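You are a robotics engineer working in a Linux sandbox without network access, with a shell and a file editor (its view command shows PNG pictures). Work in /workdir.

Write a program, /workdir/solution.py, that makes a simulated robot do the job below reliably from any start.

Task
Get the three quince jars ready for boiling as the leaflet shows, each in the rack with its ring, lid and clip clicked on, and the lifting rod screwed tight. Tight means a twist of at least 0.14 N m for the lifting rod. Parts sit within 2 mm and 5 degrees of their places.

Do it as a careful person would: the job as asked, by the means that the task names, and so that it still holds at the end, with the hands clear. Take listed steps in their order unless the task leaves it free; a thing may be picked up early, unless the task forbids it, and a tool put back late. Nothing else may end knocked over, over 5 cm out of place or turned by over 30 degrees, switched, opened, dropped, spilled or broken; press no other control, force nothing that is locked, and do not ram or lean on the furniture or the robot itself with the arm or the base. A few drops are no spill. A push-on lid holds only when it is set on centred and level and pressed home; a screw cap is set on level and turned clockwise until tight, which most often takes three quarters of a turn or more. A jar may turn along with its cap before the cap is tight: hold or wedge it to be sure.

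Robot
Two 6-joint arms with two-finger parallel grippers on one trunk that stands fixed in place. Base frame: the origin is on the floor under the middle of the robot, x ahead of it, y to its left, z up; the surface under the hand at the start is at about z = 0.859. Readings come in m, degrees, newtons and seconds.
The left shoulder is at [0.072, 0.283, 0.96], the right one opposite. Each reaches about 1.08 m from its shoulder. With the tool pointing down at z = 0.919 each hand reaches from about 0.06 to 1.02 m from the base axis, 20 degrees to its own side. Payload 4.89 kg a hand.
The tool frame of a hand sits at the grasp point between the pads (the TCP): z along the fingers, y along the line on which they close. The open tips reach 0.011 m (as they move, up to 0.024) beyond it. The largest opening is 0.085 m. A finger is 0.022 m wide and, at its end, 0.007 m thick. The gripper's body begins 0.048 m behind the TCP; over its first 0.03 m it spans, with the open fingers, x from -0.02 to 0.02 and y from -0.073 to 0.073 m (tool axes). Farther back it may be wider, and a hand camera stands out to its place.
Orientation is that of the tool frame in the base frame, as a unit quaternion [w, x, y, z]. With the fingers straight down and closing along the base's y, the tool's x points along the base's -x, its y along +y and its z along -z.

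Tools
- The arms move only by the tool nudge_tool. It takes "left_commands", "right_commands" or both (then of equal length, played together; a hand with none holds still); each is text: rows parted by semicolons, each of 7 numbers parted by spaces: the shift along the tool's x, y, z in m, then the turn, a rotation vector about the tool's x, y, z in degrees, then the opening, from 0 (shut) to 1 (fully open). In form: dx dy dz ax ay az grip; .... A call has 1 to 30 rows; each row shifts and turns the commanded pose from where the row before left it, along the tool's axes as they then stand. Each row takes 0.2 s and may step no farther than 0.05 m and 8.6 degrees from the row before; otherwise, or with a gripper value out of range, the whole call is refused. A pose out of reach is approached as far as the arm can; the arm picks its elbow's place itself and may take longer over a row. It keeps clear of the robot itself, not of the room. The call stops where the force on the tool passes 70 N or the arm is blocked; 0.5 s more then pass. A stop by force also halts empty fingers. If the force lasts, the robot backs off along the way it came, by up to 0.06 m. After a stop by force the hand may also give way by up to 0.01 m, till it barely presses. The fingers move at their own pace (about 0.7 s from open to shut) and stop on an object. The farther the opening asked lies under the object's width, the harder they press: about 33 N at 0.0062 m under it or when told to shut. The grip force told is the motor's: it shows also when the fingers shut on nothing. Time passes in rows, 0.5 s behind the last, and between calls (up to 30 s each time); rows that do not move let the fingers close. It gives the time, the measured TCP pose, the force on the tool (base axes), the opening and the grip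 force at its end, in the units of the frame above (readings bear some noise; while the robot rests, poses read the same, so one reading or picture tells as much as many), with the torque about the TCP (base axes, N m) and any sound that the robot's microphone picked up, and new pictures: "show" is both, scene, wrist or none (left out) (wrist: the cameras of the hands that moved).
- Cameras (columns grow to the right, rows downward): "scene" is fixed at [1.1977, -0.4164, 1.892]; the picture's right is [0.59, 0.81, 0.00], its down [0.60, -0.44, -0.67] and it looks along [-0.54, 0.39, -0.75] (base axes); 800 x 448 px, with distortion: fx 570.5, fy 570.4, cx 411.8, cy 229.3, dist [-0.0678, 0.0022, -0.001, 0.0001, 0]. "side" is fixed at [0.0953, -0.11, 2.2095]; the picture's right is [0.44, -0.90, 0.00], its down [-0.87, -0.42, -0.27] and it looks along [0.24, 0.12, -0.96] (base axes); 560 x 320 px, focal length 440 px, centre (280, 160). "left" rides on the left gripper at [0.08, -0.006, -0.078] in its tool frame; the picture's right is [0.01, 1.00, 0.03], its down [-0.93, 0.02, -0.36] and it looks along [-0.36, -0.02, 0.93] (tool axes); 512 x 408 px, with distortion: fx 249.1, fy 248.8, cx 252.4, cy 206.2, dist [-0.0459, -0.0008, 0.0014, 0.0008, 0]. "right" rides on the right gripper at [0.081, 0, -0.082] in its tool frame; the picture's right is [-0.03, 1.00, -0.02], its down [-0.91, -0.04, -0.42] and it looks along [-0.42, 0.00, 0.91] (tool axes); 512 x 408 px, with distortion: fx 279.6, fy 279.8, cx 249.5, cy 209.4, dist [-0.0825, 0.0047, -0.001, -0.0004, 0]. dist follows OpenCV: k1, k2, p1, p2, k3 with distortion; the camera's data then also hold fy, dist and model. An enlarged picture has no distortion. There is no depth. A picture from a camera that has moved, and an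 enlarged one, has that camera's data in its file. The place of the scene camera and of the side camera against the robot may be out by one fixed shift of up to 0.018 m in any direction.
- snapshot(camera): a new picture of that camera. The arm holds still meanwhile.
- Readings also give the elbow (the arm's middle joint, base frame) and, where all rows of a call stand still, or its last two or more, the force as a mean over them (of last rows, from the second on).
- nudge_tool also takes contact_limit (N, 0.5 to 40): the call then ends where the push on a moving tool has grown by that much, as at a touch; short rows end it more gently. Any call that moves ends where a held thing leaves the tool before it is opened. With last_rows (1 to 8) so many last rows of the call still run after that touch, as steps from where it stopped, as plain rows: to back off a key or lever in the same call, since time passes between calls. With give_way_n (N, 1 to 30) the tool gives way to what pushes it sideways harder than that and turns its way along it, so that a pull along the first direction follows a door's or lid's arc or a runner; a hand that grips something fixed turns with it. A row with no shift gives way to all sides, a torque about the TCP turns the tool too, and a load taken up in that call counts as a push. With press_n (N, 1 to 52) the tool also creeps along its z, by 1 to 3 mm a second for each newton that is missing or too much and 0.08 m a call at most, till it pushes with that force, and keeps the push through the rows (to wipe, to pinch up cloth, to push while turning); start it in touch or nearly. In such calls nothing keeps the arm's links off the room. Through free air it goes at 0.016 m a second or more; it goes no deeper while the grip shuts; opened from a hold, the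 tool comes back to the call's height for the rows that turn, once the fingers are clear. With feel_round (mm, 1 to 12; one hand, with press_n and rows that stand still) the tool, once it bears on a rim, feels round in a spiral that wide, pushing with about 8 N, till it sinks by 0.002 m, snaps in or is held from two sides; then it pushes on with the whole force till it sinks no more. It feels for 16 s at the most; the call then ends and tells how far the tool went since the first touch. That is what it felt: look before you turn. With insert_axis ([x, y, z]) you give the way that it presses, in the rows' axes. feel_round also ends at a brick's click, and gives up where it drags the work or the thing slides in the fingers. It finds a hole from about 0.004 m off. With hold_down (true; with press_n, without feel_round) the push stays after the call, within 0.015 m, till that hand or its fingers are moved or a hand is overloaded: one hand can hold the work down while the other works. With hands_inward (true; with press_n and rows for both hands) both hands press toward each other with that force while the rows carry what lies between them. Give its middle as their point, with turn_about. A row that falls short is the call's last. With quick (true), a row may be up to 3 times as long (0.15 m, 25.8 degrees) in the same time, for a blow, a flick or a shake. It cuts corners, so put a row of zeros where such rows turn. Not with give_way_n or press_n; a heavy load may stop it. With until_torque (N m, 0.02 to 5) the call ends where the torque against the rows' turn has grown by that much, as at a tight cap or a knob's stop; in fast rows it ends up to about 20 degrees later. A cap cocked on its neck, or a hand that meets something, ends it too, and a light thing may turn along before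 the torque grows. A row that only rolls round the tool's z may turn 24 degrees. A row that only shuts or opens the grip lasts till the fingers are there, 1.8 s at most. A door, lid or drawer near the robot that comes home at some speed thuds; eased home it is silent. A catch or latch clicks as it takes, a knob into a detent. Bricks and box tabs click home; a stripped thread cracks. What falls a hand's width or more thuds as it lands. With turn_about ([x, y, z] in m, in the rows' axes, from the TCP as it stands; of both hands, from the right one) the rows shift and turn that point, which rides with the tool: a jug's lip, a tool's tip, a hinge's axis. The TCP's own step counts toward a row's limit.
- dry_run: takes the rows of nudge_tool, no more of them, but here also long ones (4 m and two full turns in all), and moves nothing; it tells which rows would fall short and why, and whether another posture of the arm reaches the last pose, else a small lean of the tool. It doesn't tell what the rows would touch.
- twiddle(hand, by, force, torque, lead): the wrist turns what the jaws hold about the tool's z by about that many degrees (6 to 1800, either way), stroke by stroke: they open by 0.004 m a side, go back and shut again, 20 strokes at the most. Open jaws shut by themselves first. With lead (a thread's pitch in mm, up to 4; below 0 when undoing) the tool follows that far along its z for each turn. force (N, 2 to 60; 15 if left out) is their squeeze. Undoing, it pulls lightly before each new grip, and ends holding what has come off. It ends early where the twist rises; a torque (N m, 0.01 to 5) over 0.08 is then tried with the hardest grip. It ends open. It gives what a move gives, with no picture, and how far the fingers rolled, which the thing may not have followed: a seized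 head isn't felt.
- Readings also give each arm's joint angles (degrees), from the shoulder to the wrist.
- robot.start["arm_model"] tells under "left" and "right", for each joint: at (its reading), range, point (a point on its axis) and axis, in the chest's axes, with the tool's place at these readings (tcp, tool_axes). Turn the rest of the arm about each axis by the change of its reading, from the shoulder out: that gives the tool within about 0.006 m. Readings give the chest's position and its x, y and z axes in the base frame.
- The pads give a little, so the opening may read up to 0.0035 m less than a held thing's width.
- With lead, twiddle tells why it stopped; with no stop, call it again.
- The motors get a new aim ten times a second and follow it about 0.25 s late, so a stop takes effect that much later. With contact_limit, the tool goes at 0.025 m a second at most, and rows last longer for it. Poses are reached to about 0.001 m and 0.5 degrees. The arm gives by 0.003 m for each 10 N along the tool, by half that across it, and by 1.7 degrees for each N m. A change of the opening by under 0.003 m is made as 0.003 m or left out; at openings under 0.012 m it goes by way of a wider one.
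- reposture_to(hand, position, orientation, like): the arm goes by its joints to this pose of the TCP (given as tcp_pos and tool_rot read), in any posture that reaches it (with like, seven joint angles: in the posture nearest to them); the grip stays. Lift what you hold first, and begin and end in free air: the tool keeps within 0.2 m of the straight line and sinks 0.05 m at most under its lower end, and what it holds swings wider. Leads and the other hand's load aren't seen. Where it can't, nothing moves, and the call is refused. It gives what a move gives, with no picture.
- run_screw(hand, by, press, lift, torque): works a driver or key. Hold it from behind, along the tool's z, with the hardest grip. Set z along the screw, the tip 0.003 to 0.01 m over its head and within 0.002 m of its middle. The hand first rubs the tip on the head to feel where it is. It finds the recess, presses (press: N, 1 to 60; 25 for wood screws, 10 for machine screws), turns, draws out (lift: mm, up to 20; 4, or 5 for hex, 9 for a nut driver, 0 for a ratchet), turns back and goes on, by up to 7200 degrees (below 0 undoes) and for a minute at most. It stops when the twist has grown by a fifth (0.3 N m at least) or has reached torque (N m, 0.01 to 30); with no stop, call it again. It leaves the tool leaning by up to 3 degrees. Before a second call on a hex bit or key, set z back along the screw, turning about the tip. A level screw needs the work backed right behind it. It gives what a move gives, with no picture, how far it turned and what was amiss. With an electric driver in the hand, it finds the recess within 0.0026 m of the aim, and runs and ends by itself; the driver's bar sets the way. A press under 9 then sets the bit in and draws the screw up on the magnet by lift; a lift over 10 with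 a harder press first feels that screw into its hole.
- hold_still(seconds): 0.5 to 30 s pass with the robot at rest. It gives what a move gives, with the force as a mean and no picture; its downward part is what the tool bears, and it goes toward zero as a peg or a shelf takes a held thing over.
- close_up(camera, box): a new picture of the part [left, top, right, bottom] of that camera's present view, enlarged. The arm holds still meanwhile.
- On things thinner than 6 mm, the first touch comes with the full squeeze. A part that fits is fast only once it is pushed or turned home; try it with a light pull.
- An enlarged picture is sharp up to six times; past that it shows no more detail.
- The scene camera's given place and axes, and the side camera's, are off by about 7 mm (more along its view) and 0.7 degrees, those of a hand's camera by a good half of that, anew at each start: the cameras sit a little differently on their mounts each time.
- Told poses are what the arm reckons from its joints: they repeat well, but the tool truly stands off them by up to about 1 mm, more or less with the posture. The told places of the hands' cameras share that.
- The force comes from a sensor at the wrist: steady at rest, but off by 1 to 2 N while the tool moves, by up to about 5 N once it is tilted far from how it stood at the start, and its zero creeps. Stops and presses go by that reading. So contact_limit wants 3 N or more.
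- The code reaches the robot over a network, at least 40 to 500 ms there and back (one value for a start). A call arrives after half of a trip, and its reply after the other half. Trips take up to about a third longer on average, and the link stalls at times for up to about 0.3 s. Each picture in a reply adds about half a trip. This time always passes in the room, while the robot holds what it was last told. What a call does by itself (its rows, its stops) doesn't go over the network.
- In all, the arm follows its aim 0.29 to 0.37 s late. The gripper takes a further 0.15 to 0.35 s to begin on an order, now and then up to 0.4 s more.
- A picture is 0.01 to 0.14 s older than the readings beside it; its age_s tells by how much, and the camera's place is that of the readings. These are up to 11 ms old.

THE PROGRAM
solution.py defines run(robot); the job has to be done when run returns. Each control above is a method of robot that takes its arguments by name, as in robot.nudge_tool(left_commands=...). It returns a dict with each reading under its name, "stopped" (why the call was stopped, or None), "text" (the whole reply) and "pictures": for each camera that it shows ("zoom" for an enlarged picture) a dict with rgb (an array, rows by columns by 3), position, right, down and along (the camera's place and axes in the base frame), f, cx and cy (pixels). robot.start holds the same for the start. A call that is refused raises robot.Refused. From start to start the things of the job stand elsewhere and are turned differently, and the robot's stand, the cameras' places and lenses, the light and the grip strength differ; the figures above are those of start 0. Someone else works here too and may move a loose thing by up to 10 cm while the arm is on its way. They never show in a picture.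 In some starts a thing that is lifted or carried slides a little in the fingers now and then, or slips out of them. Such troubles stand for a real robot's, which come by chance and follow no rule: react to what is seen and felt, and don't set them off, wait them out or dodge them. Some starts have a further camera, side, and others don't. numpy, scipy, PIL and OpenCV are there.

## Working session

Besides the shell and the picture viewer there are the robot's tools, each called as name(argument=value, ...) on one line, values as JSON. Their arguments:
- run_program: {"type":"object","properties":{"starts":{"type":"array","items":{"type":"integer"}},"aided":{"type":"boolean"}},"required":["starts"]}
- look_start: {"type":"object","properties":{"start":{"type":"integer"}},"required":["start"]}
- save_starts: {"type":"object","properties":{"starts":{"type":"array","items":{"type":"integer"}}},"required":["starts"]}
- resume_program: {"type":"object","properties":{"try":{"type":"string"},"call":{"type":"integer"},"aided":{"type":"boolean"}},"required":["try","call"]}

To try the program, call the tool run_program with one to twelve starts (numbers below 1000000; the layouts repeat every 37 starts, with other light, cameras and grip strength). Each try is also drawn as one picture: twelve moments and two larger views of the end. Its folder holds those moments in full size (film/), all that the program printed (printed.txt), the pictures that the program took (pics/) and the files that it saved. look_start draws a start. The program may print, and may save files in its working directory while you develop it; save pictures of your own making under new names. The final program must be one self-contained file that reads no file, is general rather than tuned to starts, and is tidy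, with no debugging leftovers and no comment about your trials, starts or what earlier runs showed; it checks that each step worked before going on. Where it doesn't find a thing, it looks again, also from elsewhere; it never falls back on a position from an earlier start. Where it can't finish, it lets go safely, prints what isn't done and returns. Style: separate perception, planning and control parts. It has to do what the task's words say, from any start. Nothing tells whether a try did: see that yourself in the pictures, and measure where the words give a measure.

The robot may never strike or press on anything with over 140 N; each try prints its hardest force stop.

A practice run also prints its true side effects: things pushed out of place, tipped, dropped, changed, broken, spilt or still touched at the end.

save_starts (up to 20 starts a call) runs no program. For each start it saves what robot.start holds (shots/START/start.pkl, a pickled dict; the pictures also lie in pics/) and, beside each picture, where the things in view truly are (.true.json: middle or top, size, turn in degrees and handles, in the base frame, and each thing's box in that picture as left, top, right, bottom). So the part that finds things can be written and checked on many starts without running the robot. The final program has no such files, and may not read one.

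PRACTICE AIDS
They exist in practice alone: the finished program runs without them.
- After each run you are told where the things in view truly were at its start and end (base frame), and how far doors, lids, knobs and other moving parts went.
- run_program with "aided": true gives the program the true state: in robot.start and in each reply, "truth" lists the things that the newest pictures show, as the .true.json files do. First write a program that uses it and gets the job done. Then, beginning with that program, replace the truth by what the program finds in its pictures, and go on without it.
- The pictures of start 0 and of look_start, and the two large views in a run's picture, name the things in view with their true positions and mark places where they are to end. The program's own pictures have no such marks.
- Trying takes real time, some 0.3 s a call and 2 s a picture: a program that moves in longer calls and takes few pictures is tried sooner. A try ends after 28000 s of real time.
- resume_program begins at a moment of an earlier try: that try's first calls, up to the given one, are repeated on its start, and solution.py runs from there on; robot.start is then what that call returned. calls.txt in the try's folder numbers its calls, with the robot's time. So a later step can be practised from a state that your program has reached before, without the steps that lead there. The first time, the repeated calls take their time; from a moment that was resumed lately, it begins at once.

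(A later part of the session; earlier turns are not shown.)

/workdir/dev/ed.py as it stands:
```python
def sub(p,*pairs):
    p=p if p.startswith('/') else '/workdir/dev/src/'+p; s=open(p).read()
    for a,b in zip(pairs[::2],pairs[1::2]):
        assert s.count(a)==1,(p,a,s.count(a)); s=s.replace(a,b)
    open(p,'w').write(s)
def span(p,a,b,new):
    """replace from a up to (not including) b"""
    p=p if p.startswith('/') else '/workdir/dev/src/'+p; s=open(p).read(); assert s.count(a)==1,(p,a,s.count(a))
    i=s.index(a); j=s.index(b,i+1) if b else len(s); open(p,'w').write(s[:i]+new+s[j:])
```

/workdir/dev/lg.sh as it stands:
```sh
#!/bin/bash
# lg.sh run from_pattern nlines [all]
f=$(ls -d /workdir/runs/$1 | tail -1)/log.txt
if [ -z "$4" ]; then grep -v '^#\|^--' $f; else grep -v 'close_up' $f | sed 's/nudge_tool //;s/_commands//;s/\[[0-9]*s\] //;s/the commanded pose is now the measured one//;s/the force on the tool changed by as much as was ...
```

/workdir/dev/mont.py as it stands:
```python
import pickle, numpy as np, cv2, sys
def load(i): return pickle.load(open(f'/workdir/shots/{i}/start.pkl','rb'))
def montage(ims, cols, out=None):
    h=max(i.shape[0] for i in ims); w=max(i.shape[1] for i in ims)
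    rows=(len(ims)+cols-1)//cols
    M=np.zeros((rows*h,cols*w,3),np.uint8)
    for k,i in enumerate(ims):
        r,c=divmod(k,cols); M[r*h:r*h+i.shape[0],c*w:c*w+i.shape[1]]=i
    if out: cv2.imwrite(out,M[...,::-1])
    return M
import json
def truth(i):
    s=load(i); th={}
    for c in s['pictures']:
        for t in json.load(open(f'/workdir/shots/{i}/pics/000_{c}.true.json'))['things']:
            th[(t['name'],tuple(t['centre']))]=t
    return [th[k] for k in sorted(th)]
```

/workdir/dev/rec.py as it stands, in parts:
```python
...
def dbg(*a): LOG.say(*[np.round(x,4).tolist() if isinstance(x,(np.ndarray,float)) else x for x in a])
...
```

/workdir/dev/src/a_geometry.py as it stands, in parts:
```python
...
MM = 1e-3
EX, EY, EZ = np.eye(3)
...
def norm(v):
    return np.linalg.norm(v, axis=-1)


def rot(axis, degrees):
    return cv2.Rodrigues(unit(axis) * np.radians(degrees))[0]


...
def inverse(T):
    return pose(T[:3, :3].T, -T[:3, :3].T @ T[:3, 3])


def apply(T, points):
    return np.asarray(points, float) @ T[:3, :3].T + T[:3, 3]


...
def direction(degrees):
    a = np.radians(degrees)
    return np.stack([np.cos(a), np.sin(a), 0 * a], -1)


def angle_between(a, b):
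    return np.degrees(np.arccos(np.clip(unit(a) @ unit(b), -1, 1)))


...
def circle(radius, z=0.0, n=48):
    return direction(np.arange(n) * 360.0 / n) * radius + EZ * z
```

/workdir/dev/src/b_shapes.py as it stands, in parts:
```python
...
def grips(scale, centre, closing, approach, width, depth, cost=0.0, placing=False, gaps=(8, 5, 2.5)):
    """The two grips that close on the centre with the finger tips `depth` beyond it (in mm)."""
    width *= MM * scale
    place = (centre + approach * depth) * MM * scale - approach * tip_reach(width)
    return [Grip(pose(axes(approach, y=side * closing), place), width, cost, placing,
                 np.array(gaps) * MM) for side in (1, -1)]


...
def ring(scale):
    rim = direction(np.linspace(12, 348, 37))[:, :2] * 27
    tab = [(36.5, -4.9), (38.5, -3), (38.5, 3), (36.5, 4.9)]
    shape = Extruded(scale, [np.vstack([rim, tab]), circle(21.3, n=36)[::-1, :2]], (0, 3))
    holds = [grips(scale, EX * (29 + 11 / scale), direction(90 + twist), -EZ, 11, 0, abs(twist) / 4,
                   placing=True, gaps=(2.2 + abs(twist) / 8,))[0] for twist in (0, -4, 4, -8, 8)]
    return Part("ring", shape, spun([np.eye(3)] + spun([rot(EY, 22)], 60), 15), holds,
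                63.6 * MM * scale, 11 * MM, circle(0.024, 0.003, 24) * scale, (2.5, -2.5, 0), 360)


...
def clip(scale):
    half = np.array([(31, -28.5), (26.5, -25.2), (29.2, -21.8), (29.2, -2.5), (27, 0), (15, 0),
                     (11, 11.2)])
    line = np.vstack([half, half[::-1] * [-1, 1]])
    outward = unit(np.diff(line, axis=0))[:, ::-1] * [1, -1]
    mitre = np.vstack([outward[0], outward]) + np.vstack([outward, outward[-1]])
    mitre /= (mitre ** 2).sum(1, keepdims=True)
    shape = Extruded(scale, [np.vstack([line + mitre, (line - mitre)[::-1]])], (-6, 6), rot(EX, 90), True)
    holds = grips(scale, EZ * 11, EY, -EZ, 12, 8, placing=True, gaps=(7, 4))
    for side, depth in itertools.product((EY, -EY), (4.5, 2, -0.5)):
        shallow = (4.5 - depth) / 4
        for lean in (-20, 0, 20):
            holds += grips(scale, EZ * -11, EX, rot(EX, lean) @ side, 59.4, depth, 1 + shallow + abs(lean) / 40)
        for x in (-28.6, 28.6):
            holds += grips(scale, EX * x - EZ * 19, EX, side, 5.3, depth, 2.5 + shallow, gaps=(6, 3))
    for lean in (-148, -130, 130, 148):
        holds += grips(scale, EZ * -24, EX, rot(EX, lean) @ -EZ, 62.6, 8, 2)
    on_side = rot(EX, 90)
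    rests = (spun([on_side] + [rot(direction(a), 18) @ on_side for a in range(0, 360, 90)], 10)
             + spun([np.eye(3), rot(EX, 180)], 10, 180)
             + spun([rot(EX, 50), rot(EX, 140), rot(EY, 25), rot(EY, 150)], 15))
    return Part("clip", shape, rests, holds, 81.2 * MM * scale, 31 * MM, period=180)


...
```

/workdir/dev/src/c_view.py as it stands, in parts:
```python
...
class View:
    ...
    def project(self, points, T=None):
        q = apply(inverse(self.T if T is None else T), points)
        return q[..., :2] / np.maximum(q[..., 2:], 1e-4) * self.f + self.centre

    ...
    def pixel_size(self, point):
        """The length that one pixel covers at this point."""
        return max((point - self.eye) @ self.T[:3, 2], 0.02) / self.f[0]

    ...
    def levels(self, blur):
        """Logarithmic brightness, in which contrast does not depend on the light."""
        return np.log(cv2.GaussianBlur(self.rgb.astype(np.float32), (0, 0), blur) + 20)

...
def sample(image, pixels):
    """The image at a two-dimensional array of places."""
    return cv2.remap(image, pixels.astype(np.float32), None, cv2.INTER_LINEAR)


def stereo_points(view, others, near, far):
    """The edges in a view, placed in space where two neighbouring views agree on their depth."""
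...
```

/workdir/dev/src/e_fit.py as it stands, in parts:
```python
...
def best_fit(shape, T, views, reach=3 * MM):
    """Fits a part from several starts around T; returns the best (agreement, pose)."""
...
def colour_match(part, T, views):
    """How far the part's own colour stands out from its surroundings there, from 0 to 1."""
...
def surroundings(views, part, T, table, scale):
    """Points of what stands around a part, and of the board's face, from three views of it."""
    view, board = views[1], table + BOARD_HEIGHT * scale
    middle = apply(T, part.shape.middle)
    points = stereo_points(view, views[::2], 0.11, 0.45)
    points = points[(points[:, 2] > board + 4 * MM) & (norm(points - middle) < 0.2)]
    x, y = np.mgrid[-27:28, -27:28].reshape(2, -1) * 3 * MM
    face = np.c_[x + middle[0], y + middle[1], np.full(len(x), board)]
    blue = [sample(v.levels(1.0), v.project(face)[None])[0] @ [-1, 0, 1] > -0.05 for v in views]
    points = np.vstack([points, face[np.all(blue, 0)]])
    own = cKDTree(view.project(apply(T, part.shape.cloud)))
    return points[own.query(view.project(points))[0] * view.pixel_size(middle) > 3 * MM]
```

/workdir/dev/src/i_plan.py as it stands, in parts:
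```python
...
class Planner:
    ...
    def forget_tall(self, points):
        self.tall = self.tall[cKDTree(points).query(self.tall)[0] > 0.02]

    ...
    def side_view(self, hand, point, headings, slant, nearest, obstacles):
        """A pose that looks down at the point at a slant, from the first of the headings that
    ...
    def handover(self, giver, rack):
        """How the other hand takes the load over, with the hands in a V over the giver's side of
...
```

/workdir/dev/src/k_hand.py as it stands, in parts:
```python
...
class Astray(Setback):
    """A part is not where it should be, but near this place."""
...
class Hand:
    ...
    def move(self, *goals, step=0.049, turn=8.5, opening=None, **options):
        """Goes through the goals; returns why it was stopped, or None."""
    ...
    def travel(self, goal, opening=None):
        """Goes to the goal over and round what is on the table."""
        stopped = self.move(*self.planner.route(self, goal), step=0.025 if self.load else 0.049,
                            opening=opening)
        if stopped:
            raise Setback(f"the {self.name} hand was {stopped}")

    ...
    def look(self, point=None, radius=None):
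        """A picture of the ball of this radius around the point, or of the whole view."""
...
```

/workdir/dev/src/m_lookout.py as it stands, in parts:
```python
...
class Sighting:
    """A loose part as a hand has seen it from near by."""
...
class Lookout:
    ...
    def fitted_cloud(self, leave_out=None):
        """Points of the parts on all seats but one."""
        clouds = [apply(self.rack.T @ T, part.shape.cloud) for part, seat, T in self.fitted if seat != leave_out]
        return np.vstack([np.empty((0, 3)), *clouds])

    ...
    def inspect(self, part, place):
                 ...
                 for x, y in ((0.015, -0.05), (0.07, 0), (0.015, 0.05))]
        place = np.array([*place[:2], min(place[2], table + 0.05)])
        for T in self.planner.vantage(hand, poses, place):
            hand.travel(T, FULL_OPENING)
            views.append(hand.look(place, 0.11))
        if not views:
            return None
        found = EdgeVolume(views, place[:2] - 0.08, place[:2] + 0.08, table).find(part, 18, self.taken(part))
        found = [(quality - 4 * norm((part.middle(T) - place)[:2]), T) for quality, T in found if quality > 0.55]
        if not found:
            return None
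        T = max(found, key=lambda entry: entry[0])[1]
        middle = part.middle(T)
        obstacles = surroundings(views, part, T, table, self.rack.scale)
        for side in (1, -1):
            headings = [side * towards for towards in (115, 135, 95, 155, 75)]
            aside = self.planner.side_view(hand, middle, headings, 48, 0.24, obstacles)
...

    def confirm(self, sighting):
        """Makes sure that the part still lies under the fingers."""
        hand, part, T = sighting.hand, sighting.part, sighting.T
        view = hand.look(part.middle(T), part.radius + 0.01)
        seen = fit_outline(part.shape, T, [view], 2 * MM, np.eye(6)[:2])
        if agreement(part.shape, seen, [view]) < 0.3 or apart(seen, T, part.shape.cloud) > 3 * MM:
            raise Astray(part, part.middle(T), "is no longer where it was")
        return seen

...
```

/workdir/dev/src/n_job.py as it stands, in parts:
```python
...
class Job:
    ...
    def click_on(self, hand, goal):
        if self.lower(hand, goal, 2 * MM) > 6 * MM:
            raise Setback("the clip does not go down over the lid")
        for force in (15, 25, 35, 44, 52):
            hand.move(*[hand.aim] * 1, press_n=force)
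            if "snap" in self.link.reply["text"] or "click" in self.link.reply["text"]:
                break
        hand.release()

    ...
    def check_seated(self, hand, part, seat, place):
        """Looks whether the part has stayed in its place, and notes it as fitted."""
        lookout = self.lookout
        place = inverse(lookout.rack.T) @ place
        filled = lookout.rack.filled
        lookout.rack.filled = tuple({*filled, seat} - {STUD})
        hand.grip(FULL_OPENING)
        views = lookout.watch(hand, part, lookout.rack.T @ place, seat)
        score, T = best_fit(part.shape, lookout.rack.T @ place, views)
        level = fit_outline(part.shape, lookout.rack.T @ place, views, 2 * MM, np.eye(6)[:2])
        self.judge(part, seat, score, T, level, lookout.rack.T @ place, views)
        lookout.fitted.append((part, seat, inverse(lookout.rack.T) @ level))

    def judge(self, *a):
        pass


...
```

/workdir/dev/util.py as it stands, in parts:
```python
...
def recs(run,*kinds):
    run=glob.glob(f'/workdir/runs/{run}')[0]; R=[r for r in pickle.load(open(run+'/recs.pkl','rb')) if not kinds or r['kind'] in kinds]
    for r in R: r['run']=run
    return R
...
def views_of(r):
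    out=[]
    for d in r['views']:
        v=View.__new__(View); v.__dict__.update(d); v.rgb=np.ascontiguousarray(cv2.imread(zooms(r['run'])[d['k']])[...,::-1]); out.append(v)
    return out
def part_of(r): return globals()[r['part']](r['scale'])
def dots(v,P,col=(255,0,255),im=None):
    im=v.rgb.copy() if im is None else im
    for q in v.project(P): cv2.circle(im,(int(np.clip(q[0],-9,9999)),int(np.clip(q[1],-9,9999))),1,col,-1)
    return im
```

```bash
cd /workdir
python3 - <<'E'
import sys; sys.path.insert(0,'dev')
from ed import *
sub('b_shapes.py','''circle(21.3, n=36)[::-1, :2]], (0, 3))''','''circle(21.3, n=36)[::-1, :2]], (0, 3), rot(EZ, 90))''',
'grips(scale, EX * (29 + 11 / scale), direction(90 + twist)','grips(scale, EY * (29 + 11 / scale), direction(180 + twist)',
'@ side, 59.4, depth','@ side, 62.6, depth')
span('e_fit.py','    points = stereo_points(view, views[::2], 0.11','\n\n\n','''    own = cKDTree(view.project(apply(T, part.shape.cloud)))

    def foreign(points, margin):
        return points[own.query(view.project(points))[0] * view.pixel_size(middle) > margin]

    points = foreign(stereo_points(view, views[::2], 0.11, 0.45), 5 * MM)
    points = points[(points[:, 2] > board + 4 * MM) & (norm(points - middle) < 0.2)]
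    points = points[cKDTree(points).query_ball_point(points, 6 * MM, return_length=True) > 4]
    x, y = np.mgrid[-27:28, -27:28].reshape(2, -1) * 3 * MM
    face = foreign(np.c_[x + middle[0], y + middle[1], np.full(len(x), board)], 3 * MM)
    blue = [sample(v.levels(1.0), v.project(face)[None])[0] @ [-1, 0, 1] > -0.05 for v in views]
    return np.vstack([points, face[np.all(blue, 0)]])''')
span('m_lookout.py','''        found = [(quality - 4''','    def confirm','''        found = [T for quality, T in sorted(found, key=lambda entry: 4 * norm((part.middle(entry[1]) - place)[:2]) - entry[0])
                 if quality > 0.55]
        while found:
            same = [norm(part.middle(T) - part.middle(found[0])) < 0.025 for T in found]
            sighting = self.examine(hand, part, list(itertools.compress(found, same)), views)
            if sighting:
                return sighting
            found = [T for T, done in zip(found, same) if not done]
        return None

    def examine(self, hand, part, guesses, overhead):
        """Adds views from two sides to those from overhead, and tests the guessed poses on all."""
        views, middle = list(overhead), part.middle(guesses[0])
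        obstacles = surroundings(overhead, part, guesses[0], self.planner.table, self.rack.scale)
        for side in (1, -1):
            headings = [side * towards for towards in (115, 135, 95, 155, 75)]
            aside = self.planner.side_view(hand, middle, headings, 48, 0.24, obstacles)
            if aside is not None:
                hand.travel(aside)
                views.append(hand.look(middle, part.radius + 0.015))
        score, T = max((best_fit(part.shape, T, views) for T in guesses), key=lambda fit: fit[0])
        if not self.convincing(part, score, T, views):
            return None
        self.planner.forget_tall(apply(T, part.shape.cloud))
        self.leads[part] = [lead for lead in self.leads[part] if norm(lead - part.middle(T)) > 0.02]
        obstacles = surroundings(overhead, part, T, self.planner.table, self.rack.scale)
        return Sighting(hand, part, T, views, np.vstack([obstacles, self.fitted_cloud()]))

    def convincing(self, part, score, T, views):
        """Whether this is a loose part, and not just a likeness in what stands in the rack."""
        middle = part.middle(inverse(self.rack.T) @ T)
        over_seat = middle[2] - part.seat - part.shape.middle[2]
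        inside = any(norm((middle - P[:3, 3])[:2]) < 0.02 and over_seat < (5 if other is part else -2) * MM
                     for other, _, P in self.fitted)
        return score > 0.45 and colour_match(part, T, views) > 0.3 and not inside

''')
sub('n_job.py','''            hand.move(*[hand.aim] * 1, press_n=force)''','''            hand.move(*[hand.aim] * 5, press_n=force)''',
'''    def judge(self, *a):
        pass
''','''    def judge(self, part, seat, score, T, level, place, views):
        offset = part.middle(T) - part.middle(place)
        return (score > 0.45 and norm(offset[:2]) < 2.5 * MM and abs(offset[2]) < 2 * MM
                and angle_between(T[:3, 2], EZ) < 5 and colour_match(part, T, views) > 0.2)
''','''        self.judge(part, seat, score, T, level, lookout.rack.T @ place, views)
''','''        if not self.judge(part, seat, score, T, level, lookout.rack.T @ place, views) and part.name not in ("clip", "rod"):
            lookout.rack.filled = filled
            raise Astray(part, part.middle(T), "does not sit right")
''')
E
dev/build.sh dev/dbg.py && python3 -c "import solution"
```

```text
(no output)
```

run_program(starts=[29,0,2,15], aided=true)

```text
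start 29: the program ran to its end; ended at 2004 s after 1046 calls; force stops 0; side effects: none; picture: runs/017_start29/film.png
truly, at the start (base frame, m): bottling rack middle [0.489, 0.015, 0.884], turned -102.0 degrees; bottling jar middle [0.382, 0.333, 0.917], turned -135.0 degrees; rubber ring middle [0.556, -0.182, 0.891], turned -15.0 degrees; glass lid middle [0.442, -0.129, 0.888], turned -173.0 degrees; bottling jar middle [0.631, 0.404, 0.917], turned -143.0 degrees; rubber ring middle [0.542, -0.27, 0.891], turned -10.0 degrees; glass lid middle [0.35, -0.257, 0.888], turned 76.0 degrees; bottling jar middle [0.597, 0.253, 0.917], turned 58.0 degrees; rubber ring middle [0.53, -0.35, 0.891], turned -180.0 degrees; glass lid middle [0.413, -0.362, 0.888], turned -69.0 degrees; spring clip middle [0.584, 0.342, 0.887], turned -46.0 degrees; spring clip middle [0.415, 0.233, 0.887], turned 13.0 degrees; spring clip middle [0.512, 0.221, 0.903], turned 74.0 degrees; lifting rod middle [0.503, 0.405, 0.893], turned 14.0 degrees; bottling rack left board middle [0.518, 0.303, 0.89], turned -106.0 degrees; hazelnut cup middle [0.659, -0.467, 0.907], turned -122.0 degrees
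truly, at the end (base frame, m): bottling rack middle [0.489, 0.015, 0.884], turned -102.0 degrees; bottling jar middle [0.543, 0.004, 0.913], turned -162.0 degrees; rubber ring middle [0.458, -0.027, 0.942], turned -12.0 degrees; glass lid middle [0.473, 0.067, 0.95], turned -163.0 degrees; bottling jar middle [0.452, -0.025, 0.913], turned 147.0 degrees; rubber ring middle [0.549, 0.002, 0.942], turned -12.0 degrees; glass lid middle [0.542, 0.004, 0.95], turned 87.0 degrees; bottling jar middle [0.472, 0.068, 0.913], turned 78.0 degrees; rubber ring middle [0.478, 0.066, 0.942], turned -13.0 degrees; glass lid middle [0.452, -0.025, 0.95], turned -51.0 degrees; spring clip middle [0.472, 0.068, 0.95], turned 78.0 degrees; spring clip middle [0.452, -0.025, 0.95], turned 78.0 degrees; spring clip middle [0.543, 0.004, 0.95], turned -102.0 degrees; lifting rod middle [0.489, 0.015, 0.961], turned -9.0 degrees; bottling rack left board middle [0.518, 0.303, 0.89], turned -106.0 degrees; bottling rack right board middle [0.482, -0.256, 0.879], turned -101.0 degrees
Trying again: the jar slipped out of the fingers.
Trying again: the lid is no longer where it was.
Trying again: the clip could not be reached.
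All three jars are closed in the rack, and the lifting rod is tight.

start 0: the program ran to its end; ended at 2113 s after 991 calls; force stops 0; side effects: none; picture: runs/017_start0/film.png
truly, at the start (base frame, m): bottling rack middle [0.544, 0.114, 0.873], turned 170.0 degrees; bottling jar middle [0.539, 0.372, 0.906], turned 119.0 degrees; rubber ring middle [0.608, -0.068, 0.879], turned 179.0 degrees; glass lid middle [0.528, -0.053, 0.877], turned 16.0 degrees; bottling jar middle [0.612, 0.476, 0.906], turned -76.0 degrees; rubber ring middle [0.603, -0.16, 0.879], turned 176.0 degrees; glass lid middle [0.532, -0.145, 0.877], turned 50.0 degrees; bottling jar middle [0.535, 0.295, 0.906], turned -152.0 degrees; rubber ring middle [0.599, -0.252, 0.879], turned -4.0 degrees; glass lid middle [0.419, -0.252, 0.877], turned 151.0 degrees; spring clip middle [0.459, 0.454, 0.876], turned 142.0 degrees; spring clip middle [0.685, 0.492, 0.876], turned 170.0 degrees; spring clip middle [0.524, 0.523, 0.871], turned 177.0 degrees; lifting rod middle [0.46, 0.303, 0.876], turned -115.0 degrees; bottling rack right board middle [0.535, -0.155, 0.868], turned -94.0 degrees; bottling rack left board middle [0.588, 0.383, 0.879], turned -85.0 degrees
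truly, at the end (base frame, m): bottling rack middle [0.544, 0.114, 0.873], turned 170.0 degrees; bottling jar middle [0.595, 0.133, 0.902], turned 166.0 degrees; rubber ring middle [0.5, 0.141, 0.93], turned -101.0 degrees; glass lid middle [0.535, 0.06, 0.938], turned 33.0 degrees; bottling jar middle [0.535, 0.06, 0.902], turned -90.0 degrees; rubber ring middle [0.534, 0.054, 0.93], turned -101.0 degrees; glass lid middle [0.501, 0.147, 0.938], turned 92.0 degrees; bottling jar middle [0.502, 0.148, 0.902], turned -142.0 degrees; rubber ring middle [0.593, 0.127, 0.93], turned -100.0 degrees; glass lid middle [0.595, 0.132, 0.938], turned -172.0 degrees; spring clip middle [0.535, 0.06, 0.938], turned -9.0 degrees; spring clip middle [0.502, 0.148, 0.938], turned -9.0 degrees; spring clip middle [0.595, 0.133, 0.938], turned -10.0 degrees; lifting rod middle [0.544, 0.114, 0.949], turned 56.0 degrees; bottling rack left board middle [0.588, 0.383, 0.879], turned -85.0 degrees; hazelnut cup middle [0.7, -0.379, 0.896], turned -125.0 degrees
All three jars are closed in the rack, and the lifting rod is tight.

start 2: the program ran to its end; ended at 1777 s after 1004 calls; force stops 0; side effects: none; picture: runs/017_start2/film.png
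truly, at the start (base frame, m): bottling rack middle [0.617, 0.106, 0.872], turned -73.0 degrees; bottling jar middle [0.452, 0.427, 0.904], turned -7.0 degrees; rubber ring middle [0.655, -0.073, 0.879], turned -4.0 degrees; glass lid middle [0.532, -0.031, 0.876], turned -16.0 degrees; bottling jar middle [0.588, 0.589, 0.883], turned 17.0 degrees; rubber ring middle [0.662, -0.156, 0.879], turned 175.0 degrees; glass lid middle [0.585, -0.16, 0.876], turned 57.0 degrees; bottling jar middle [0.562, 0.443, 0.904], turned 84.0 degrees; rubber ring middle [0.662, -0.238, 0.879], turned 4.0 degrees; glass lid middle [0.539, -0.236, 0.876], turned 85.0 degrees; spring clip middle [0.726, 0.289, 0.864], turned 60.0 degrees; spring clip middle [0.635, 0.482, 0.875], turned -87.0 degrees; spring clip middle [0.535, 0.338, 0.875], turned -22.0 degrees; lifting rod middle [0.603, 0.249, 0.875], turned -80.0 degrees; bottling rack right board middle [0.596, -0.156, 0.868], turned -90.0 degrees; bottling rack left board middle [0.57, 0.378, 0.878], turned -77.0 degrees
truly, at the end (base frame, m): bottling rack middle [0.617, 0.106, 0.872], turned -73.0 degrees; bottling jar middle [0.605, 0.055, 0.9], turned -20.0 degrees; rubber ring middle [0.61, 0.056, 0.928], turned 17.0 degrees; glass lid middle [0.605, 0.054, 0.936], turned 11.0 degrees; bottling jar middle [0.578, 0.142, 0.9], turned 33.0 degrees; rubber ring middle [0.674, 0.122, 0.928], turned -3.0 degrees; glass lid middle [0.578, 0.142, 0.936], turned 81.0 degrees; bottling jar middle [0.668, 0.122, 0.9], turned 58.0 degrees; rubber ring middle [0.584, 0.143, 0.928], turned 18.0 degrees; glass lid middle [0.668, 0.122, 0.936], turned 110.0 degrees; spring clip middle [0.605, 0.055, 0.935], turned 107.0 degrees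; spring clip middle [0.578, 0.142, 0.935], turned 107.0 degrees; spring clip middle [0.668, 0.122, 0.935], turned 107.0 degrees; lifting rod middle [0.617, 0.106, 0.946], turned 129.0 degrees; bottling rack left board middle [0.57, 0.378, 0.878], turned -77.0 degrees
Trying again: the ring slipped out of the fingers.
All three jars are closed in the rack, and the lifting rod is tight.

start 15: the program ran to its end; ended at 289 s after 197 calls; force stops 0; side effects: none; picture: runs/017_start15/film.png
truly, at the start (base frame, m): bottling rack middle [0.551, 0.078, 0.882], turned -95.0 degrees; bottling jar middle [0.413, 0.406, 0.914], turned 33.0 degrees; rubber ring middle [0.564, -0.104, 0.89], turned 5.0 degrees; glass lid middle [0.426, -0.085, 0.887], turned -85.0 degrees; bottling jar middle [0.554, 0.445, 0.914], turned 81.0 degrees; rubber ring middle [0.57, -0.195, 0.89], turned -173.0 degrees; glass lid middle [0.388, -0.219, 0.887], turned -64.0 degrees; bottling jar middle [0.487, 0.381, 0.914], turned -150.0 degrees; rubber ring middle [0.576, -0.286, 0.89], turned -2.0 degrees; glass lid middle [0.484, -0.297, 0.887], turned -41.0 degrees; spring clip middle [0.64, 0.392, 0.884], turned 25.0 degrees; spring clip middle [0.365, 0.465, 0.885], turned -11.0 degrees; spring clip middle [0.601, 0.271, 0.901], turned -153.0 degrees; lifting rod middle [0.539, 0.254, 0.948], turned -136.0 degrees; bottling rack right board middle [0.502, -0.197, 0.878], turned -88.0 degrees; bottling rack left board middle [0.491, 0.363, 0.888], turned -86.0 degrees
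truly, at the end (base frame, m): bottling rack middle [0.551, 0.078, 0.882], turned -95.0 degrees; bottling jar middle [0.413, 0.406, 0.914], turned 33.0 degrees; rubber ring middle [0.564, -0.104, 0.89], turned 5.0 degrees; glass lid middle [0.426, -0.085, 0.887], turned -85.0 degrees; bottling jar middle [0.554, 0.445, 0.914], turned 81.0 degrees; rubber ring middle [0.57, -0.195, 0.89], turned -173.0 degrees; glass lid middle [0.388, -0.219, 0.887], turned -64.0 degrees; bottling jar middle [0.555, 0.342, 0.914], turned -149.0 degrees; rubber ring middle [0.576, -0.286, 0.89], turned -2.0 degrees; glass lid middle [0.484, -0.297, 0.887], turned -41.0 degrees; spring clip middle [0.64, 0.392, 0.884], turned 25.0 degrees; spring clip middle [0.365, 0.465, 0.885], turned -11.0 degrees; spring clip middle [0.601, 0.271, 0.901], turned -153.0 degrees; lifting rod middle [0.539, 0.254, 0.948], turned -136.0 degrees; bottling rack left board middle [0.491, 0.363, 0.888], turned -86.0 degrees; juice glass middle [0.6, 0.558, 0.909], turned 66.0 degrees
truly, parts that move: fondue fork drawer slides from 0 (shut) to 361 (open) mm: 0 at the start, 0 to 0 on the way, 0 at the end
Trying again: the jar is no longer where it was.
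CRASH ['  File "solution.py", line 1822, in _', "    dbg('== seen',part.name,f'score {score:.2f}',[round(agreement(part.shape,T,[v]),2).item() for v in views],f'col {colour_match(part,T,views):.2f}',vs(part,T)); note('inspect',views,part=part.name,T=T,score=score,true=true_of(part,T)); return old(s,part,score,T,views)", "AttributeError: 'float' object has no attribute 'item'", '']
```

```bash
cd /workdir
cp -r dev/src dev/old/src017; sed -i 's/round(agreement(part.shape,T,\[v\]),2).item()/round(float(agreement(part.shape,T,[v])),2)/' dev/dbg.py
tail -qn1 runs/017_start{29,0,2}/log.txt | cut -c1-30; grep -h "SEATED \(clip\|rod\)" runs/017*/log.txt | sed 's/ at \[[^]]*\]//;s/, /,/g' | cut -c10-140; W=190 dev/lg.sh 017_start2 "== clip 1" 400 all | grep -m1 -B2 -A6 "== lowered"; W=260 dev/lg.sh 017_start0 "== rod" 400 all | grep -v "^--" | grep -m1 -B5 -A6 "== lowered"; grep -h "press_n" runs/017*/log.txt | grep -c snap; grep -h heard runs/017*/log.txt | sed 's/.*|//' | sort | uniq -c
```

```text
#1046 [2068s] t=2003.7 nudge_t
#991 [2178s] t=2112.9 nudge_to
#1004 [1881s] t=1776.6 nudge_t
 clip free 0.76 [0.1,-0.1,0.1] 0deg level 0.76 [0.1,-0.1] | place tilt 0 yaw -10 ERR [-0.1,-0.7,-0.6] true tilt 0 yaw -10
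 clip free 0.75 [0.4,0.5,0.4] 0deg level 0.76 [0.5,0.3] | place tilt 0 yaw -10 ERR [-0.2,-1.0,-0.9] true tilt 0 yaw -9
 clip free 0.72 [0.0,-0.6,0.2] 0deg level 0.73 [0.1,-0.6] | place tilt 0 yaw -10 ERR [0.8,-0.3,-0.6] true tilt 0 yaw -9
 rod free 0.60 [0.1,-0.0,-0.4] 0deg level 0.59 [0.1,-0.1] | place tilt 0 yaw 125 ERR [0.4,-1.0,-0.6] true tilt 0 yaw 56
 clip free 0.75 [0.3,0.4,0.2] 0deg level 0.74 [0.3,0.4] | place tilt 0 yaw 107 ERR [-0.5,-1.2,-0.8] true tilt 0 yaw 108
 clip free 0.75 [0.2,-0.1,0.3] 0deg level 0.76 [0.1,-0.1] | place tilt 0 yaw 107 ERR [-0.6,-0.5,-0.5] true tilt 0 yaw 108
 clip free 0.82 [-0.8,-0.5,0.4] 0deg level 0.79 [-0.9,-0.5] | place tilt 0 yaw 107 ERR [0.4,0.2,-0.9] true tilt 0 yaw 108
 rod free 0.69 [-0.0,0.0,-1.0] 1deg level 0.66 [0.2,0.1] | place tilt 0 yaw 17 ERR [-0.4,0.3,-1.2] true tilt 0 yaw 129
 clip free 0.75 [0.2,-0.3,0.8] 0deg level 0.68 [0.3,-0.2] | place tilt 0 yaw -102 ERR [-0.6,-0.7,-1.5] true tilt 0 yaw -102
 clip free 0.74 [0.8,0.1,0.5] 0deg level 0.71 [0.9,-0.0] | place tilt 0 yaw 78 ERR [-1.0,-0.7,-0.6] true tilt 0 yaw 78
 clip free 0.75 [0.4,0.2,0.5] 0deg level 0.72 [0.5,0.1] | place tilt 0 yaw 78 ERR [-0.1,-0.8,-1.3] true tilt 0 yaw 78
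 rod free 0.71 [-0.2,0.3,-0.3] 0deg level 0.71 [-0.2,0.3] | place tilt 0 yaw 33 ERR [-0.6,0.1,-0.4] true tilt 0 yaw -9
#931 t=1483.5 {'right': 1} p=[0.5792,0.1413,1.0026] F=[0.3,0.7,1.4] M=[-0.12,0.01,0.0] w=0.0112 ff=30.1
#932 t=1488.9 {'right': 24,'contact_limit': 4} p=[0.5783,0.1414,0.9708] F=[0.2,0.9,2.3] M=[-0.13,0.0,0.03] w=0.0112 ff=29.9 STOP: stopped in row 24 (right hand): touch; the commanded pose no
== lowered,high by 1.5
#933 t=1490.7 {'right': 5,'press_n': 15} p=[0.5785,0.1415,0.9705] F=[-1.2,-0.6,14.9] M=[-0.18,0.06,0.04] w=0.0112 ff=29.7
#934 t=1492.7 {'right': 5,'press_n': 25} p=[0.5783,0.1415,0.9692] F=[-0.7,-0.8,24.1] M=[-0.11,0.05,0.02] w=0.0112 ff=29.7 | heard: snap
#935 t=1494.5 {'right': 1} p=[0.5782,0.1414,0.9692] F=[0.7,0.6,1.7] M=[-0.1,0.07,0.03] w=0.0252 ff=0.1
#936 t=1496.1 {'right': 4} p=[0.5785,0.1417,0.9957] F=[0.8,0.9,1.0] M=[-0.14,0.08,0.0] w=0.0252 ff=0.1
#937 t=1498.1 {'right': 1} p=[0.5785,0.1417,0.9953] F=[0.3,0.9,0.7] M=[-0.14,0.02,0.0] w=0.0853 ff=0.0
#938 t=1499.5 {'left': 3} p=[0.7095,0.2456,1.1006] F=[1.6,1.2,-3.8] M=[-0.33,0.39,-0.01] w=0.0853 ff=0.0
#976 t=1903.5 {'right': 1} p=[0.5456,0.1141,1.0366] F=[1.1,0.0,-0.4] M=[0.04,0.15,-0.03] w=0.0308 ff=32.2
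#977 t=1904.7 {'right': 1} p=[0.5457,0.1156,1.0377] F=[1.2,-0.4,-0.8] M=[0.08,0.17,-0.03] w=0.0308 ff=32.4
#978 t=1905.9 {'right': 1} p=[0.5456,0.1138,1.037] F=[1.2,0.1,-0.3] M=[0.01,0.17,-0.01] w=0.0308 ff=32.2
#979 t=1907.2 {'right': 1} p=[0.5451,0.1147,1.038] F=[1.3,-0.2,-0.6] M=[0.05,0.17,-0.03] w=0.0308 ff=32.5
#980 t=1910.0 {'right': 11,'contact_limit': 4} p=[0.5459,0.1147,1.0301] F=[4.2,-0.5,0.6] M=[0.11,0.28,0.01] w=0.0308 ff=32.7 STOP: stopped in row 9 (right hand): touch; the commanded pose now lies on the row's line,as far along as the tool got
== lowered,high by 7.8
#981 t=1979.6 twiddle {'hand': 'right','by': 1080,'lead': 1.25,'torque': 0.28} p=[0.5449,0.114,1.0278] F=[0.9,0.2,0.0] M=[-0.02,0.12,-0.01] w=0.0456 ff=0.0 | fingers rolled: 1050.0 / strokes: 7
#982 t=2046.6 twiddle {'hand': 'right','by': 1080,'lead': 1.25,'torque': 0.28} p=[0.5452,0.1142,1.0263] F=[1.3,-0.4,0.0] M=[0.07,0.14,-0.03] w=0.0456 ff=0.0 | fingers rolled: 900.0 / strokes: 6
#983 t=2098.0 twiddle {'hand': 'right','by': 1080,'lead': 1.25,'torque': 0.28} p=[0.5444,0.1133,1.0259] F=[0.6,-0.2,-0.2] M=[0.04,0.1,-0.02] w=0.0456 ff=0.1 STOP: the twist at the wrist rose to the torque asked for | fingers rolled: 435.0 / strokes: 5 / stoppe
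#984 t=2099.9 {'right': 1} p=[0.5443,0.1133,1.0259] F=[0.9,-0.4,-0.2] M=[0.08,0.14,-0.02] w=0.0853 ff=0.0
#985 t=2101.7 {'left': 4} p=[0.5299,0.2797,1.1238] F=[-1.2,0.5,0.7] M=[0.01,-0.11,0.07] w=0.0853 ff=0.0
== SEATED rod free 0.60 [0.1,-0.0,-0.4] 0deg level 0.59 [0.1,-0.1] | place tilt 0 yaw 125 ERR [0.4,-1.0,-0.6] true tilt 0 yaw 56
9
      9  heard: snap
```

View /workdir/runs/017_start29/film.png

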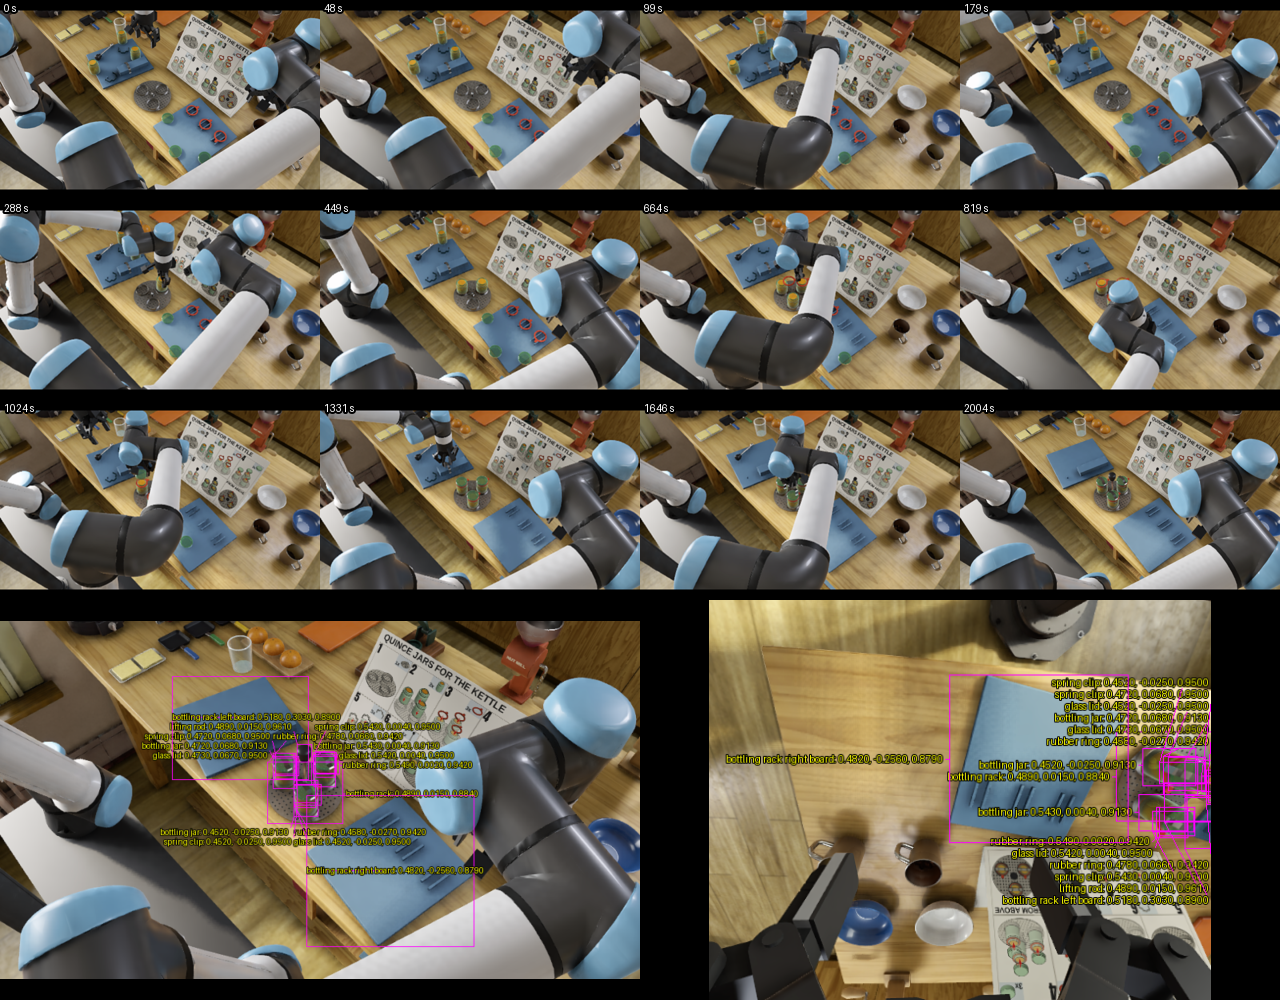

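```bash
cd /workdir && W=150 dev/lg.sh 017_start29 "== jar" 4000 all | grep -v "^--" | grep -m1 -B4 "slipped"; dev/lg.sh 017_start29 "slipped" 4; W=150 dev/lg.sh 017_start2 "== jar" 4000 all | grep -v "^--" | grep -m1 -B3 "slipped"; dev/lg.sh 017_start2 "slipped" 9;  dev/lg.sh 017_start29 "no longer" 6; W=150 dev/lg.sh 017_start29 "== jar" 4000 all | grep -v "^--" | grep -m1 -B11 "not be reached" | grep -v "{'left': 1}"; echo; dev/lg.sh 017_start15 "== jar" 9; tail -22 runs/017_start15/log.txt | grep "^#" | cut -c1-200; echo BIG; grep -h "== held" runs/017*/log.txt | python3 -c "
import sys,re
for l in sys.stdin:
    m=re.search(r' d (\[.*?\]) (\[.*?\])',l); a,b=eval(m[1]),eval(m[2])
    if max(map(abs,a))>2 or max(map(abs,b[:2]))>4: print(re.sub(r' at \[.*?\]','',l).replace(', ',',')[8:150].strip())"
```

```text
#239 t=347.5 {'left': 1} p=[0.5962,0.2526,0.9536] F=[-0.7,-0.3,0.0] M=[0.03,-0.11,-0.02] w=0.07 ff=0.0
#240 t=349.6 {'left': 6,'contact_limit': 4} p=[0.5971,0.2519,0.9432] F=[0.5,0.1,0.4] M=[-0.02,0.05,0.0] w=0.07 ff=0.0
#241 t=351.7 {'left': 1} p=[0.5966,0.2524,0.9434] F=[0.3,0.3,0.4] M=[0.03,0.09,0.0] w=0.0531 ff=32.4
#242 t=354.0 {'left': 8} p=[0.5967,0.2519,1.0569] F=[0.0,0.8,0.4] M=[-0.12,-0.02,-0.02] w=0.0422 ff=0.4 STOP: stopped in row 8 (left hand): the held t
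!! SETBACK the jar slipped out of the fingers
!! SETBACK the jar slipped out of the fingers
== jar 1 call 242 cpu 28
== inspect jar [0.5962,0.2516,1.0302]
== seen jar score 0.86 [0.84,0.74,0.81,0.75,0.79] col 1.00 tilt 0 yaw 135 ERR [0.0,-0.9,-0.2] true tilt 0 yaw 47
#436 t=677.3 {'right': 17,'contact_limit': 3} p=[0.6931,-0.2358,0.9015] F=[-0.4,0.2,2.3] M=[-0.06,-0.08,0.03] w=0.0153 ff=0.1 STOP: stopped in row 14 
#437 t=678.7 {'right': 1} p=[0.6931,-0.2358,0.9015] F=[-0.5,0.1,1.6] M=[-0.04,-0.07,0.02] w=0.0109 ff=29.7
#438 t=681.1 {'right': 7} p=[0.693,-0.2356,1.0075] F=[-0.7,-0.2,0.6] M=[0.01,-0.09,-0.01] w=0.0 ff=22.5 STOP: stopped in row 7 (right hand): the held 
!! SETBACK the ring slipped out of the fingers
!! SETBACK the ring slipped out of the fingers
== ring 1 call 438 cpu 82
== inspect ring [0.6603,-0.2376,0.9851]
== seen ring score 0.85 [0.8,0.8,0.81,0.75,0.69] col 1.00 tilt 1 yaw -97 ERR [-1.1,0.3,-0.2] true tilt 0 yaw -6
== grip cost 0.0 placing True w 10 open 15 lean 0 roll -11 room 12.7
== confirm [-0.2,0.1,0.0]
== held score 0.79 [0.73,0.76] d [-0.6,-0.1,-0.0] [0.6,1.1,-0.8] tilt 1 yaw -72 ERR [-0.8,0.2,-0.2] true tilt 1 yaw 18
== held score 0.80 [0.72,0.78] d [0.3,0.2,0.0] [0.2,0.0,0.4] tilt 0 yaw -73 ERR [-0.9,0.2,0.3] true tilt 1 yaw 17
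== lowered,high by 0.6
!! SETBACK the lid is no longer where it was
== lid 0 call 503 cpu 100
== inspect lid [0.4132,-0.3627,0.888]
== seen lid score 0.28 [0.35,0.4,0.32,0.05,0.17] col 1.00 tilt 15 yaw 47 ERR [-1.6,-9.5,15.2] true tilt 0 yaw -74
== seen lid score 0.20 [0.23,0.35,0.22,0.1,0.07] col 1.00 tilt 13 yaw 174 ERR [6.7,-20.1,36.2] true tilt 0 yaw 76
== nothing there
#900 t=1527.9 {'left': 4} p=[0.4299,0.2813,1.0545] F=[0.0,-0.8,0.8] M=[0.09,-0.03,0.01] w=0.0851 ff=0.1
#902 t=1532.5 {'left': 12} p=[0.3787,0.2996,1.0086] F=[0.4,-1.0,1.8] M=[0.21,0.06,-0.01] w=0.0851 ff=0.1
#904 t=1539.8 {'left': 30} p=[0.3865,0.1692,1.0108] F=[-0.8,1.3,0.6] M=[-0.24,-0.13,-0.03] w=0.0851 ff=0.0
#905 t=1541.2 {'left': 3} p=[0.3865,0.1602,1.0092] F=[-1.4,-0.5,0.7] M=[-0.03,-0.17,0.0] w=0.0851 ff=0.1
== seen clip score 0.77 [0.69,0.65,0.69,0.81,0.77] col 1.00 tilt 90 yaw 13 ERR [0.3,-0.2,-0.5] true tilt 90 yaw 13
== grip cost 1.0 placing False w 62 open 78 lean 0 roll -69 room 4.3
#907 t=1549.7 {'left': 28} p=[0.4145,0.2339,1.0055] F=[-0.2,-1.1,1.4] M=[0.14,-0.05,0.03] w=0.0785 ff=0.1
#908 t=1553.2 {'left': 4,'contact_limit': 4} p=[0.4149,0.2336,0.9412] F=[0.4,-0.4,0.9] M=[0.05,0.05,-0.01] w=0.0785 ff=0.0
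== confirm [-0.3,0.4,0.0]
#910 t=1555.7 {'left': 3,'contact_limit': 4} p=[0.4146,0.2341,0.9175] F=[-1.6,0.2,1.6] M=[-0.06,-0.08,0.02] w=0.0785 ff=0.1 STOP: stopped in row 3 (le
#911 t=1557.5 {'left': 5} p=[0.414,0.2342,0.9576] F=[-0.3,-0.2,0.9] M=[0.0,-0.03,0.0] w=0.0785 ff=0.1
!! SETBACK the clip could not be reached

== jar 0 call 74 cpu 6
== inspect jar [0.4875,0.3813,0.9135]
== seen jar score 0.85 [0.78,0.74,0.8,0.78,0.78] col 1.00 tilt 0 yaw -135 ERR [0.4,0.2,-0.1] true tilt 0 yaw -150
== grip cost 0.0 placing True w 51 open 67 lean 0 roll -58 room 20.0
!! SETBACK the jar is no longer where it was
== jar 0 call 185 cpu 16
== inspect jar [0.4874,0.3812,0.9139]
Traceback (most recent call last):
  File "solution.py",line 1855,in _
BIG
score 0.58 [0.43,0.44,0.38,0.6] d [-2.3,-0.6,0.8] [-0.5,1.6,0.2] tilt 47 yaw -111 ERR [0.4,1.3,-0.0] true tilt 45 yaw 74
score 0.79 [0.76,0.72] d [-0.4,0.0,7.1] [-0.2,-0.2,0.0] tilt 0 yaw 153 ERR [-0.7,-0.6,0.1] true tilt 0 yaw 147
score 0.77 [0.65,0.74] d [1.6,0.2,4.0] [-0.3,0.7,0.1] tilt 1 yaw 78 ERR [0.3,0.1,0.3] true tilt 0 yaw 77
score 0.71 [0.62,0.71] d [2.5,0.1,5.2] [-0.0,0.7,-0.0] tilt 1 yaw 33 ERR [-0.7,-0.4,0.4] true tilt 1 yaw -157
```

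```bash
cd /workdir && grep "held\|SEATED" runs/017_start2/log.txt | grep -n "" | grep -i -B2 "seated ring" | sed 's/ d .* tilt \([0-9]* yaw [-0-9]*\) ERR/ \1/' | cut -c1-150 | head -4
python3 - <<'E'
import sys; sys.path.insert(0,'/workdir/dev')
from util import *
R=recs('017_start2'); st=[r for r in R if r['kind']=='state'][3]; t=st['tall']; c=st['rack'][0][:3,3]
n=t[(norm((t-c)[:,:2])<.2)]; print(len(n)); print((n-c)[np.argsort(norm((n-c)[:,:2]))[:8]])
E
grep -A14 "== jar 0 call 185" runs/017_start15/log.txt | grep "^#" | cut -c1-130
```

```text
11:== held score 0.79 [0.7, 0.79] 2 yaw -93 [-1.1, 0.7, -0.5] true tilt 1 yaw -3
12:== held score 0.79 [0.69, 0.81] 0 yaw -93 [-0.3, 0.9, -0.0] true tilt 1 yaw -2
13:== SEATED ring free 0.74 [0.1, 0.1, 0.2] 1deg level 0.69 [-0.1, 0.1] | place at [0.673, 0.122, 0.927] tilt 0 yaw -92 ERR [-1.2, 0.6, -1.2] true til
14:== held score 0.77 [0.64, 0.81] 2 yaw -73 [-1.3, 0.5, 0.0] true tilt 2 yaw 17
0
[]
#186 [191s] t=266.9 nudge_tool {'left_commands': 9} p=[0.5029, 0.332, 1.0527] F=[0.0, 0.0, -0.9] M=[0.0, 0.01, 0.01] w=0.0852 ff=0
#187 [192s] t=None close_up {'camera': 'left', 'box': [159, 0, 512, 281]}
#188 [193s] t=269.0 nudge_tool {'left_commands': 4} p=[0.5581, 0.3821, 1.0529] F=[0.1, -0.6, -1.0] M=[0.09, 0.01, 0.01] w=0.0852 f
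#189 [193s] t=None close_up {'camera': 'left', 'box': [63, 0, 510, 357]}
#190 [194s] t=271.1 nudge_tool {'left_commands': 4} p=[0.5026, 0.431, 1.0532] F=[0.4, -0.3, -0.4] M=[0.05, 0.05, 0.01] w=0.0852 ff
#191 [195s] t=None close_up {'camera': 'left', 'box': [43, 0, 384, 272]}
#192 [198s] t=275.6 nudge_tool {'left_commands': 11} p=[0.3988, 0.4795, 1.0225] F=[-0.4, 0.2, -0.4] M=[-0.02, -0.05, 0.03] w=0.085
#193 [198s] t=None close_up {'camera': 'left', 'box': [179, 134, 339, 262]}
#194 [202s] t=282.9 nudge_tool {'left_commands': 30} p=[0.3677, 0.3487, 1.0219] F=[0.8, 0.2, -0.8] M=[0.0, 0.1, 0.01] w=0.0852 ff=
#195 [203s] t=284.1 nudge_tool {'left_commands': 1} p=[0.3677, 0.3487, 1.0219] F=[0.4, 0.2, -0.7] M=[0.0, 0.04, -0.01] w=0.0852 ff
#196 [203s] t=None close_up {'camera': 'left', 'box': [180, 134, 342, 263]}
#197 [207s] t=288.9 nudge_tool {'left_commands': 11} p=[0.4207, 0.42, 1.2187] F=[0.0, -0.3, -1.1] M=[0.05, -0.01, -0.01] w=0.0852 
```

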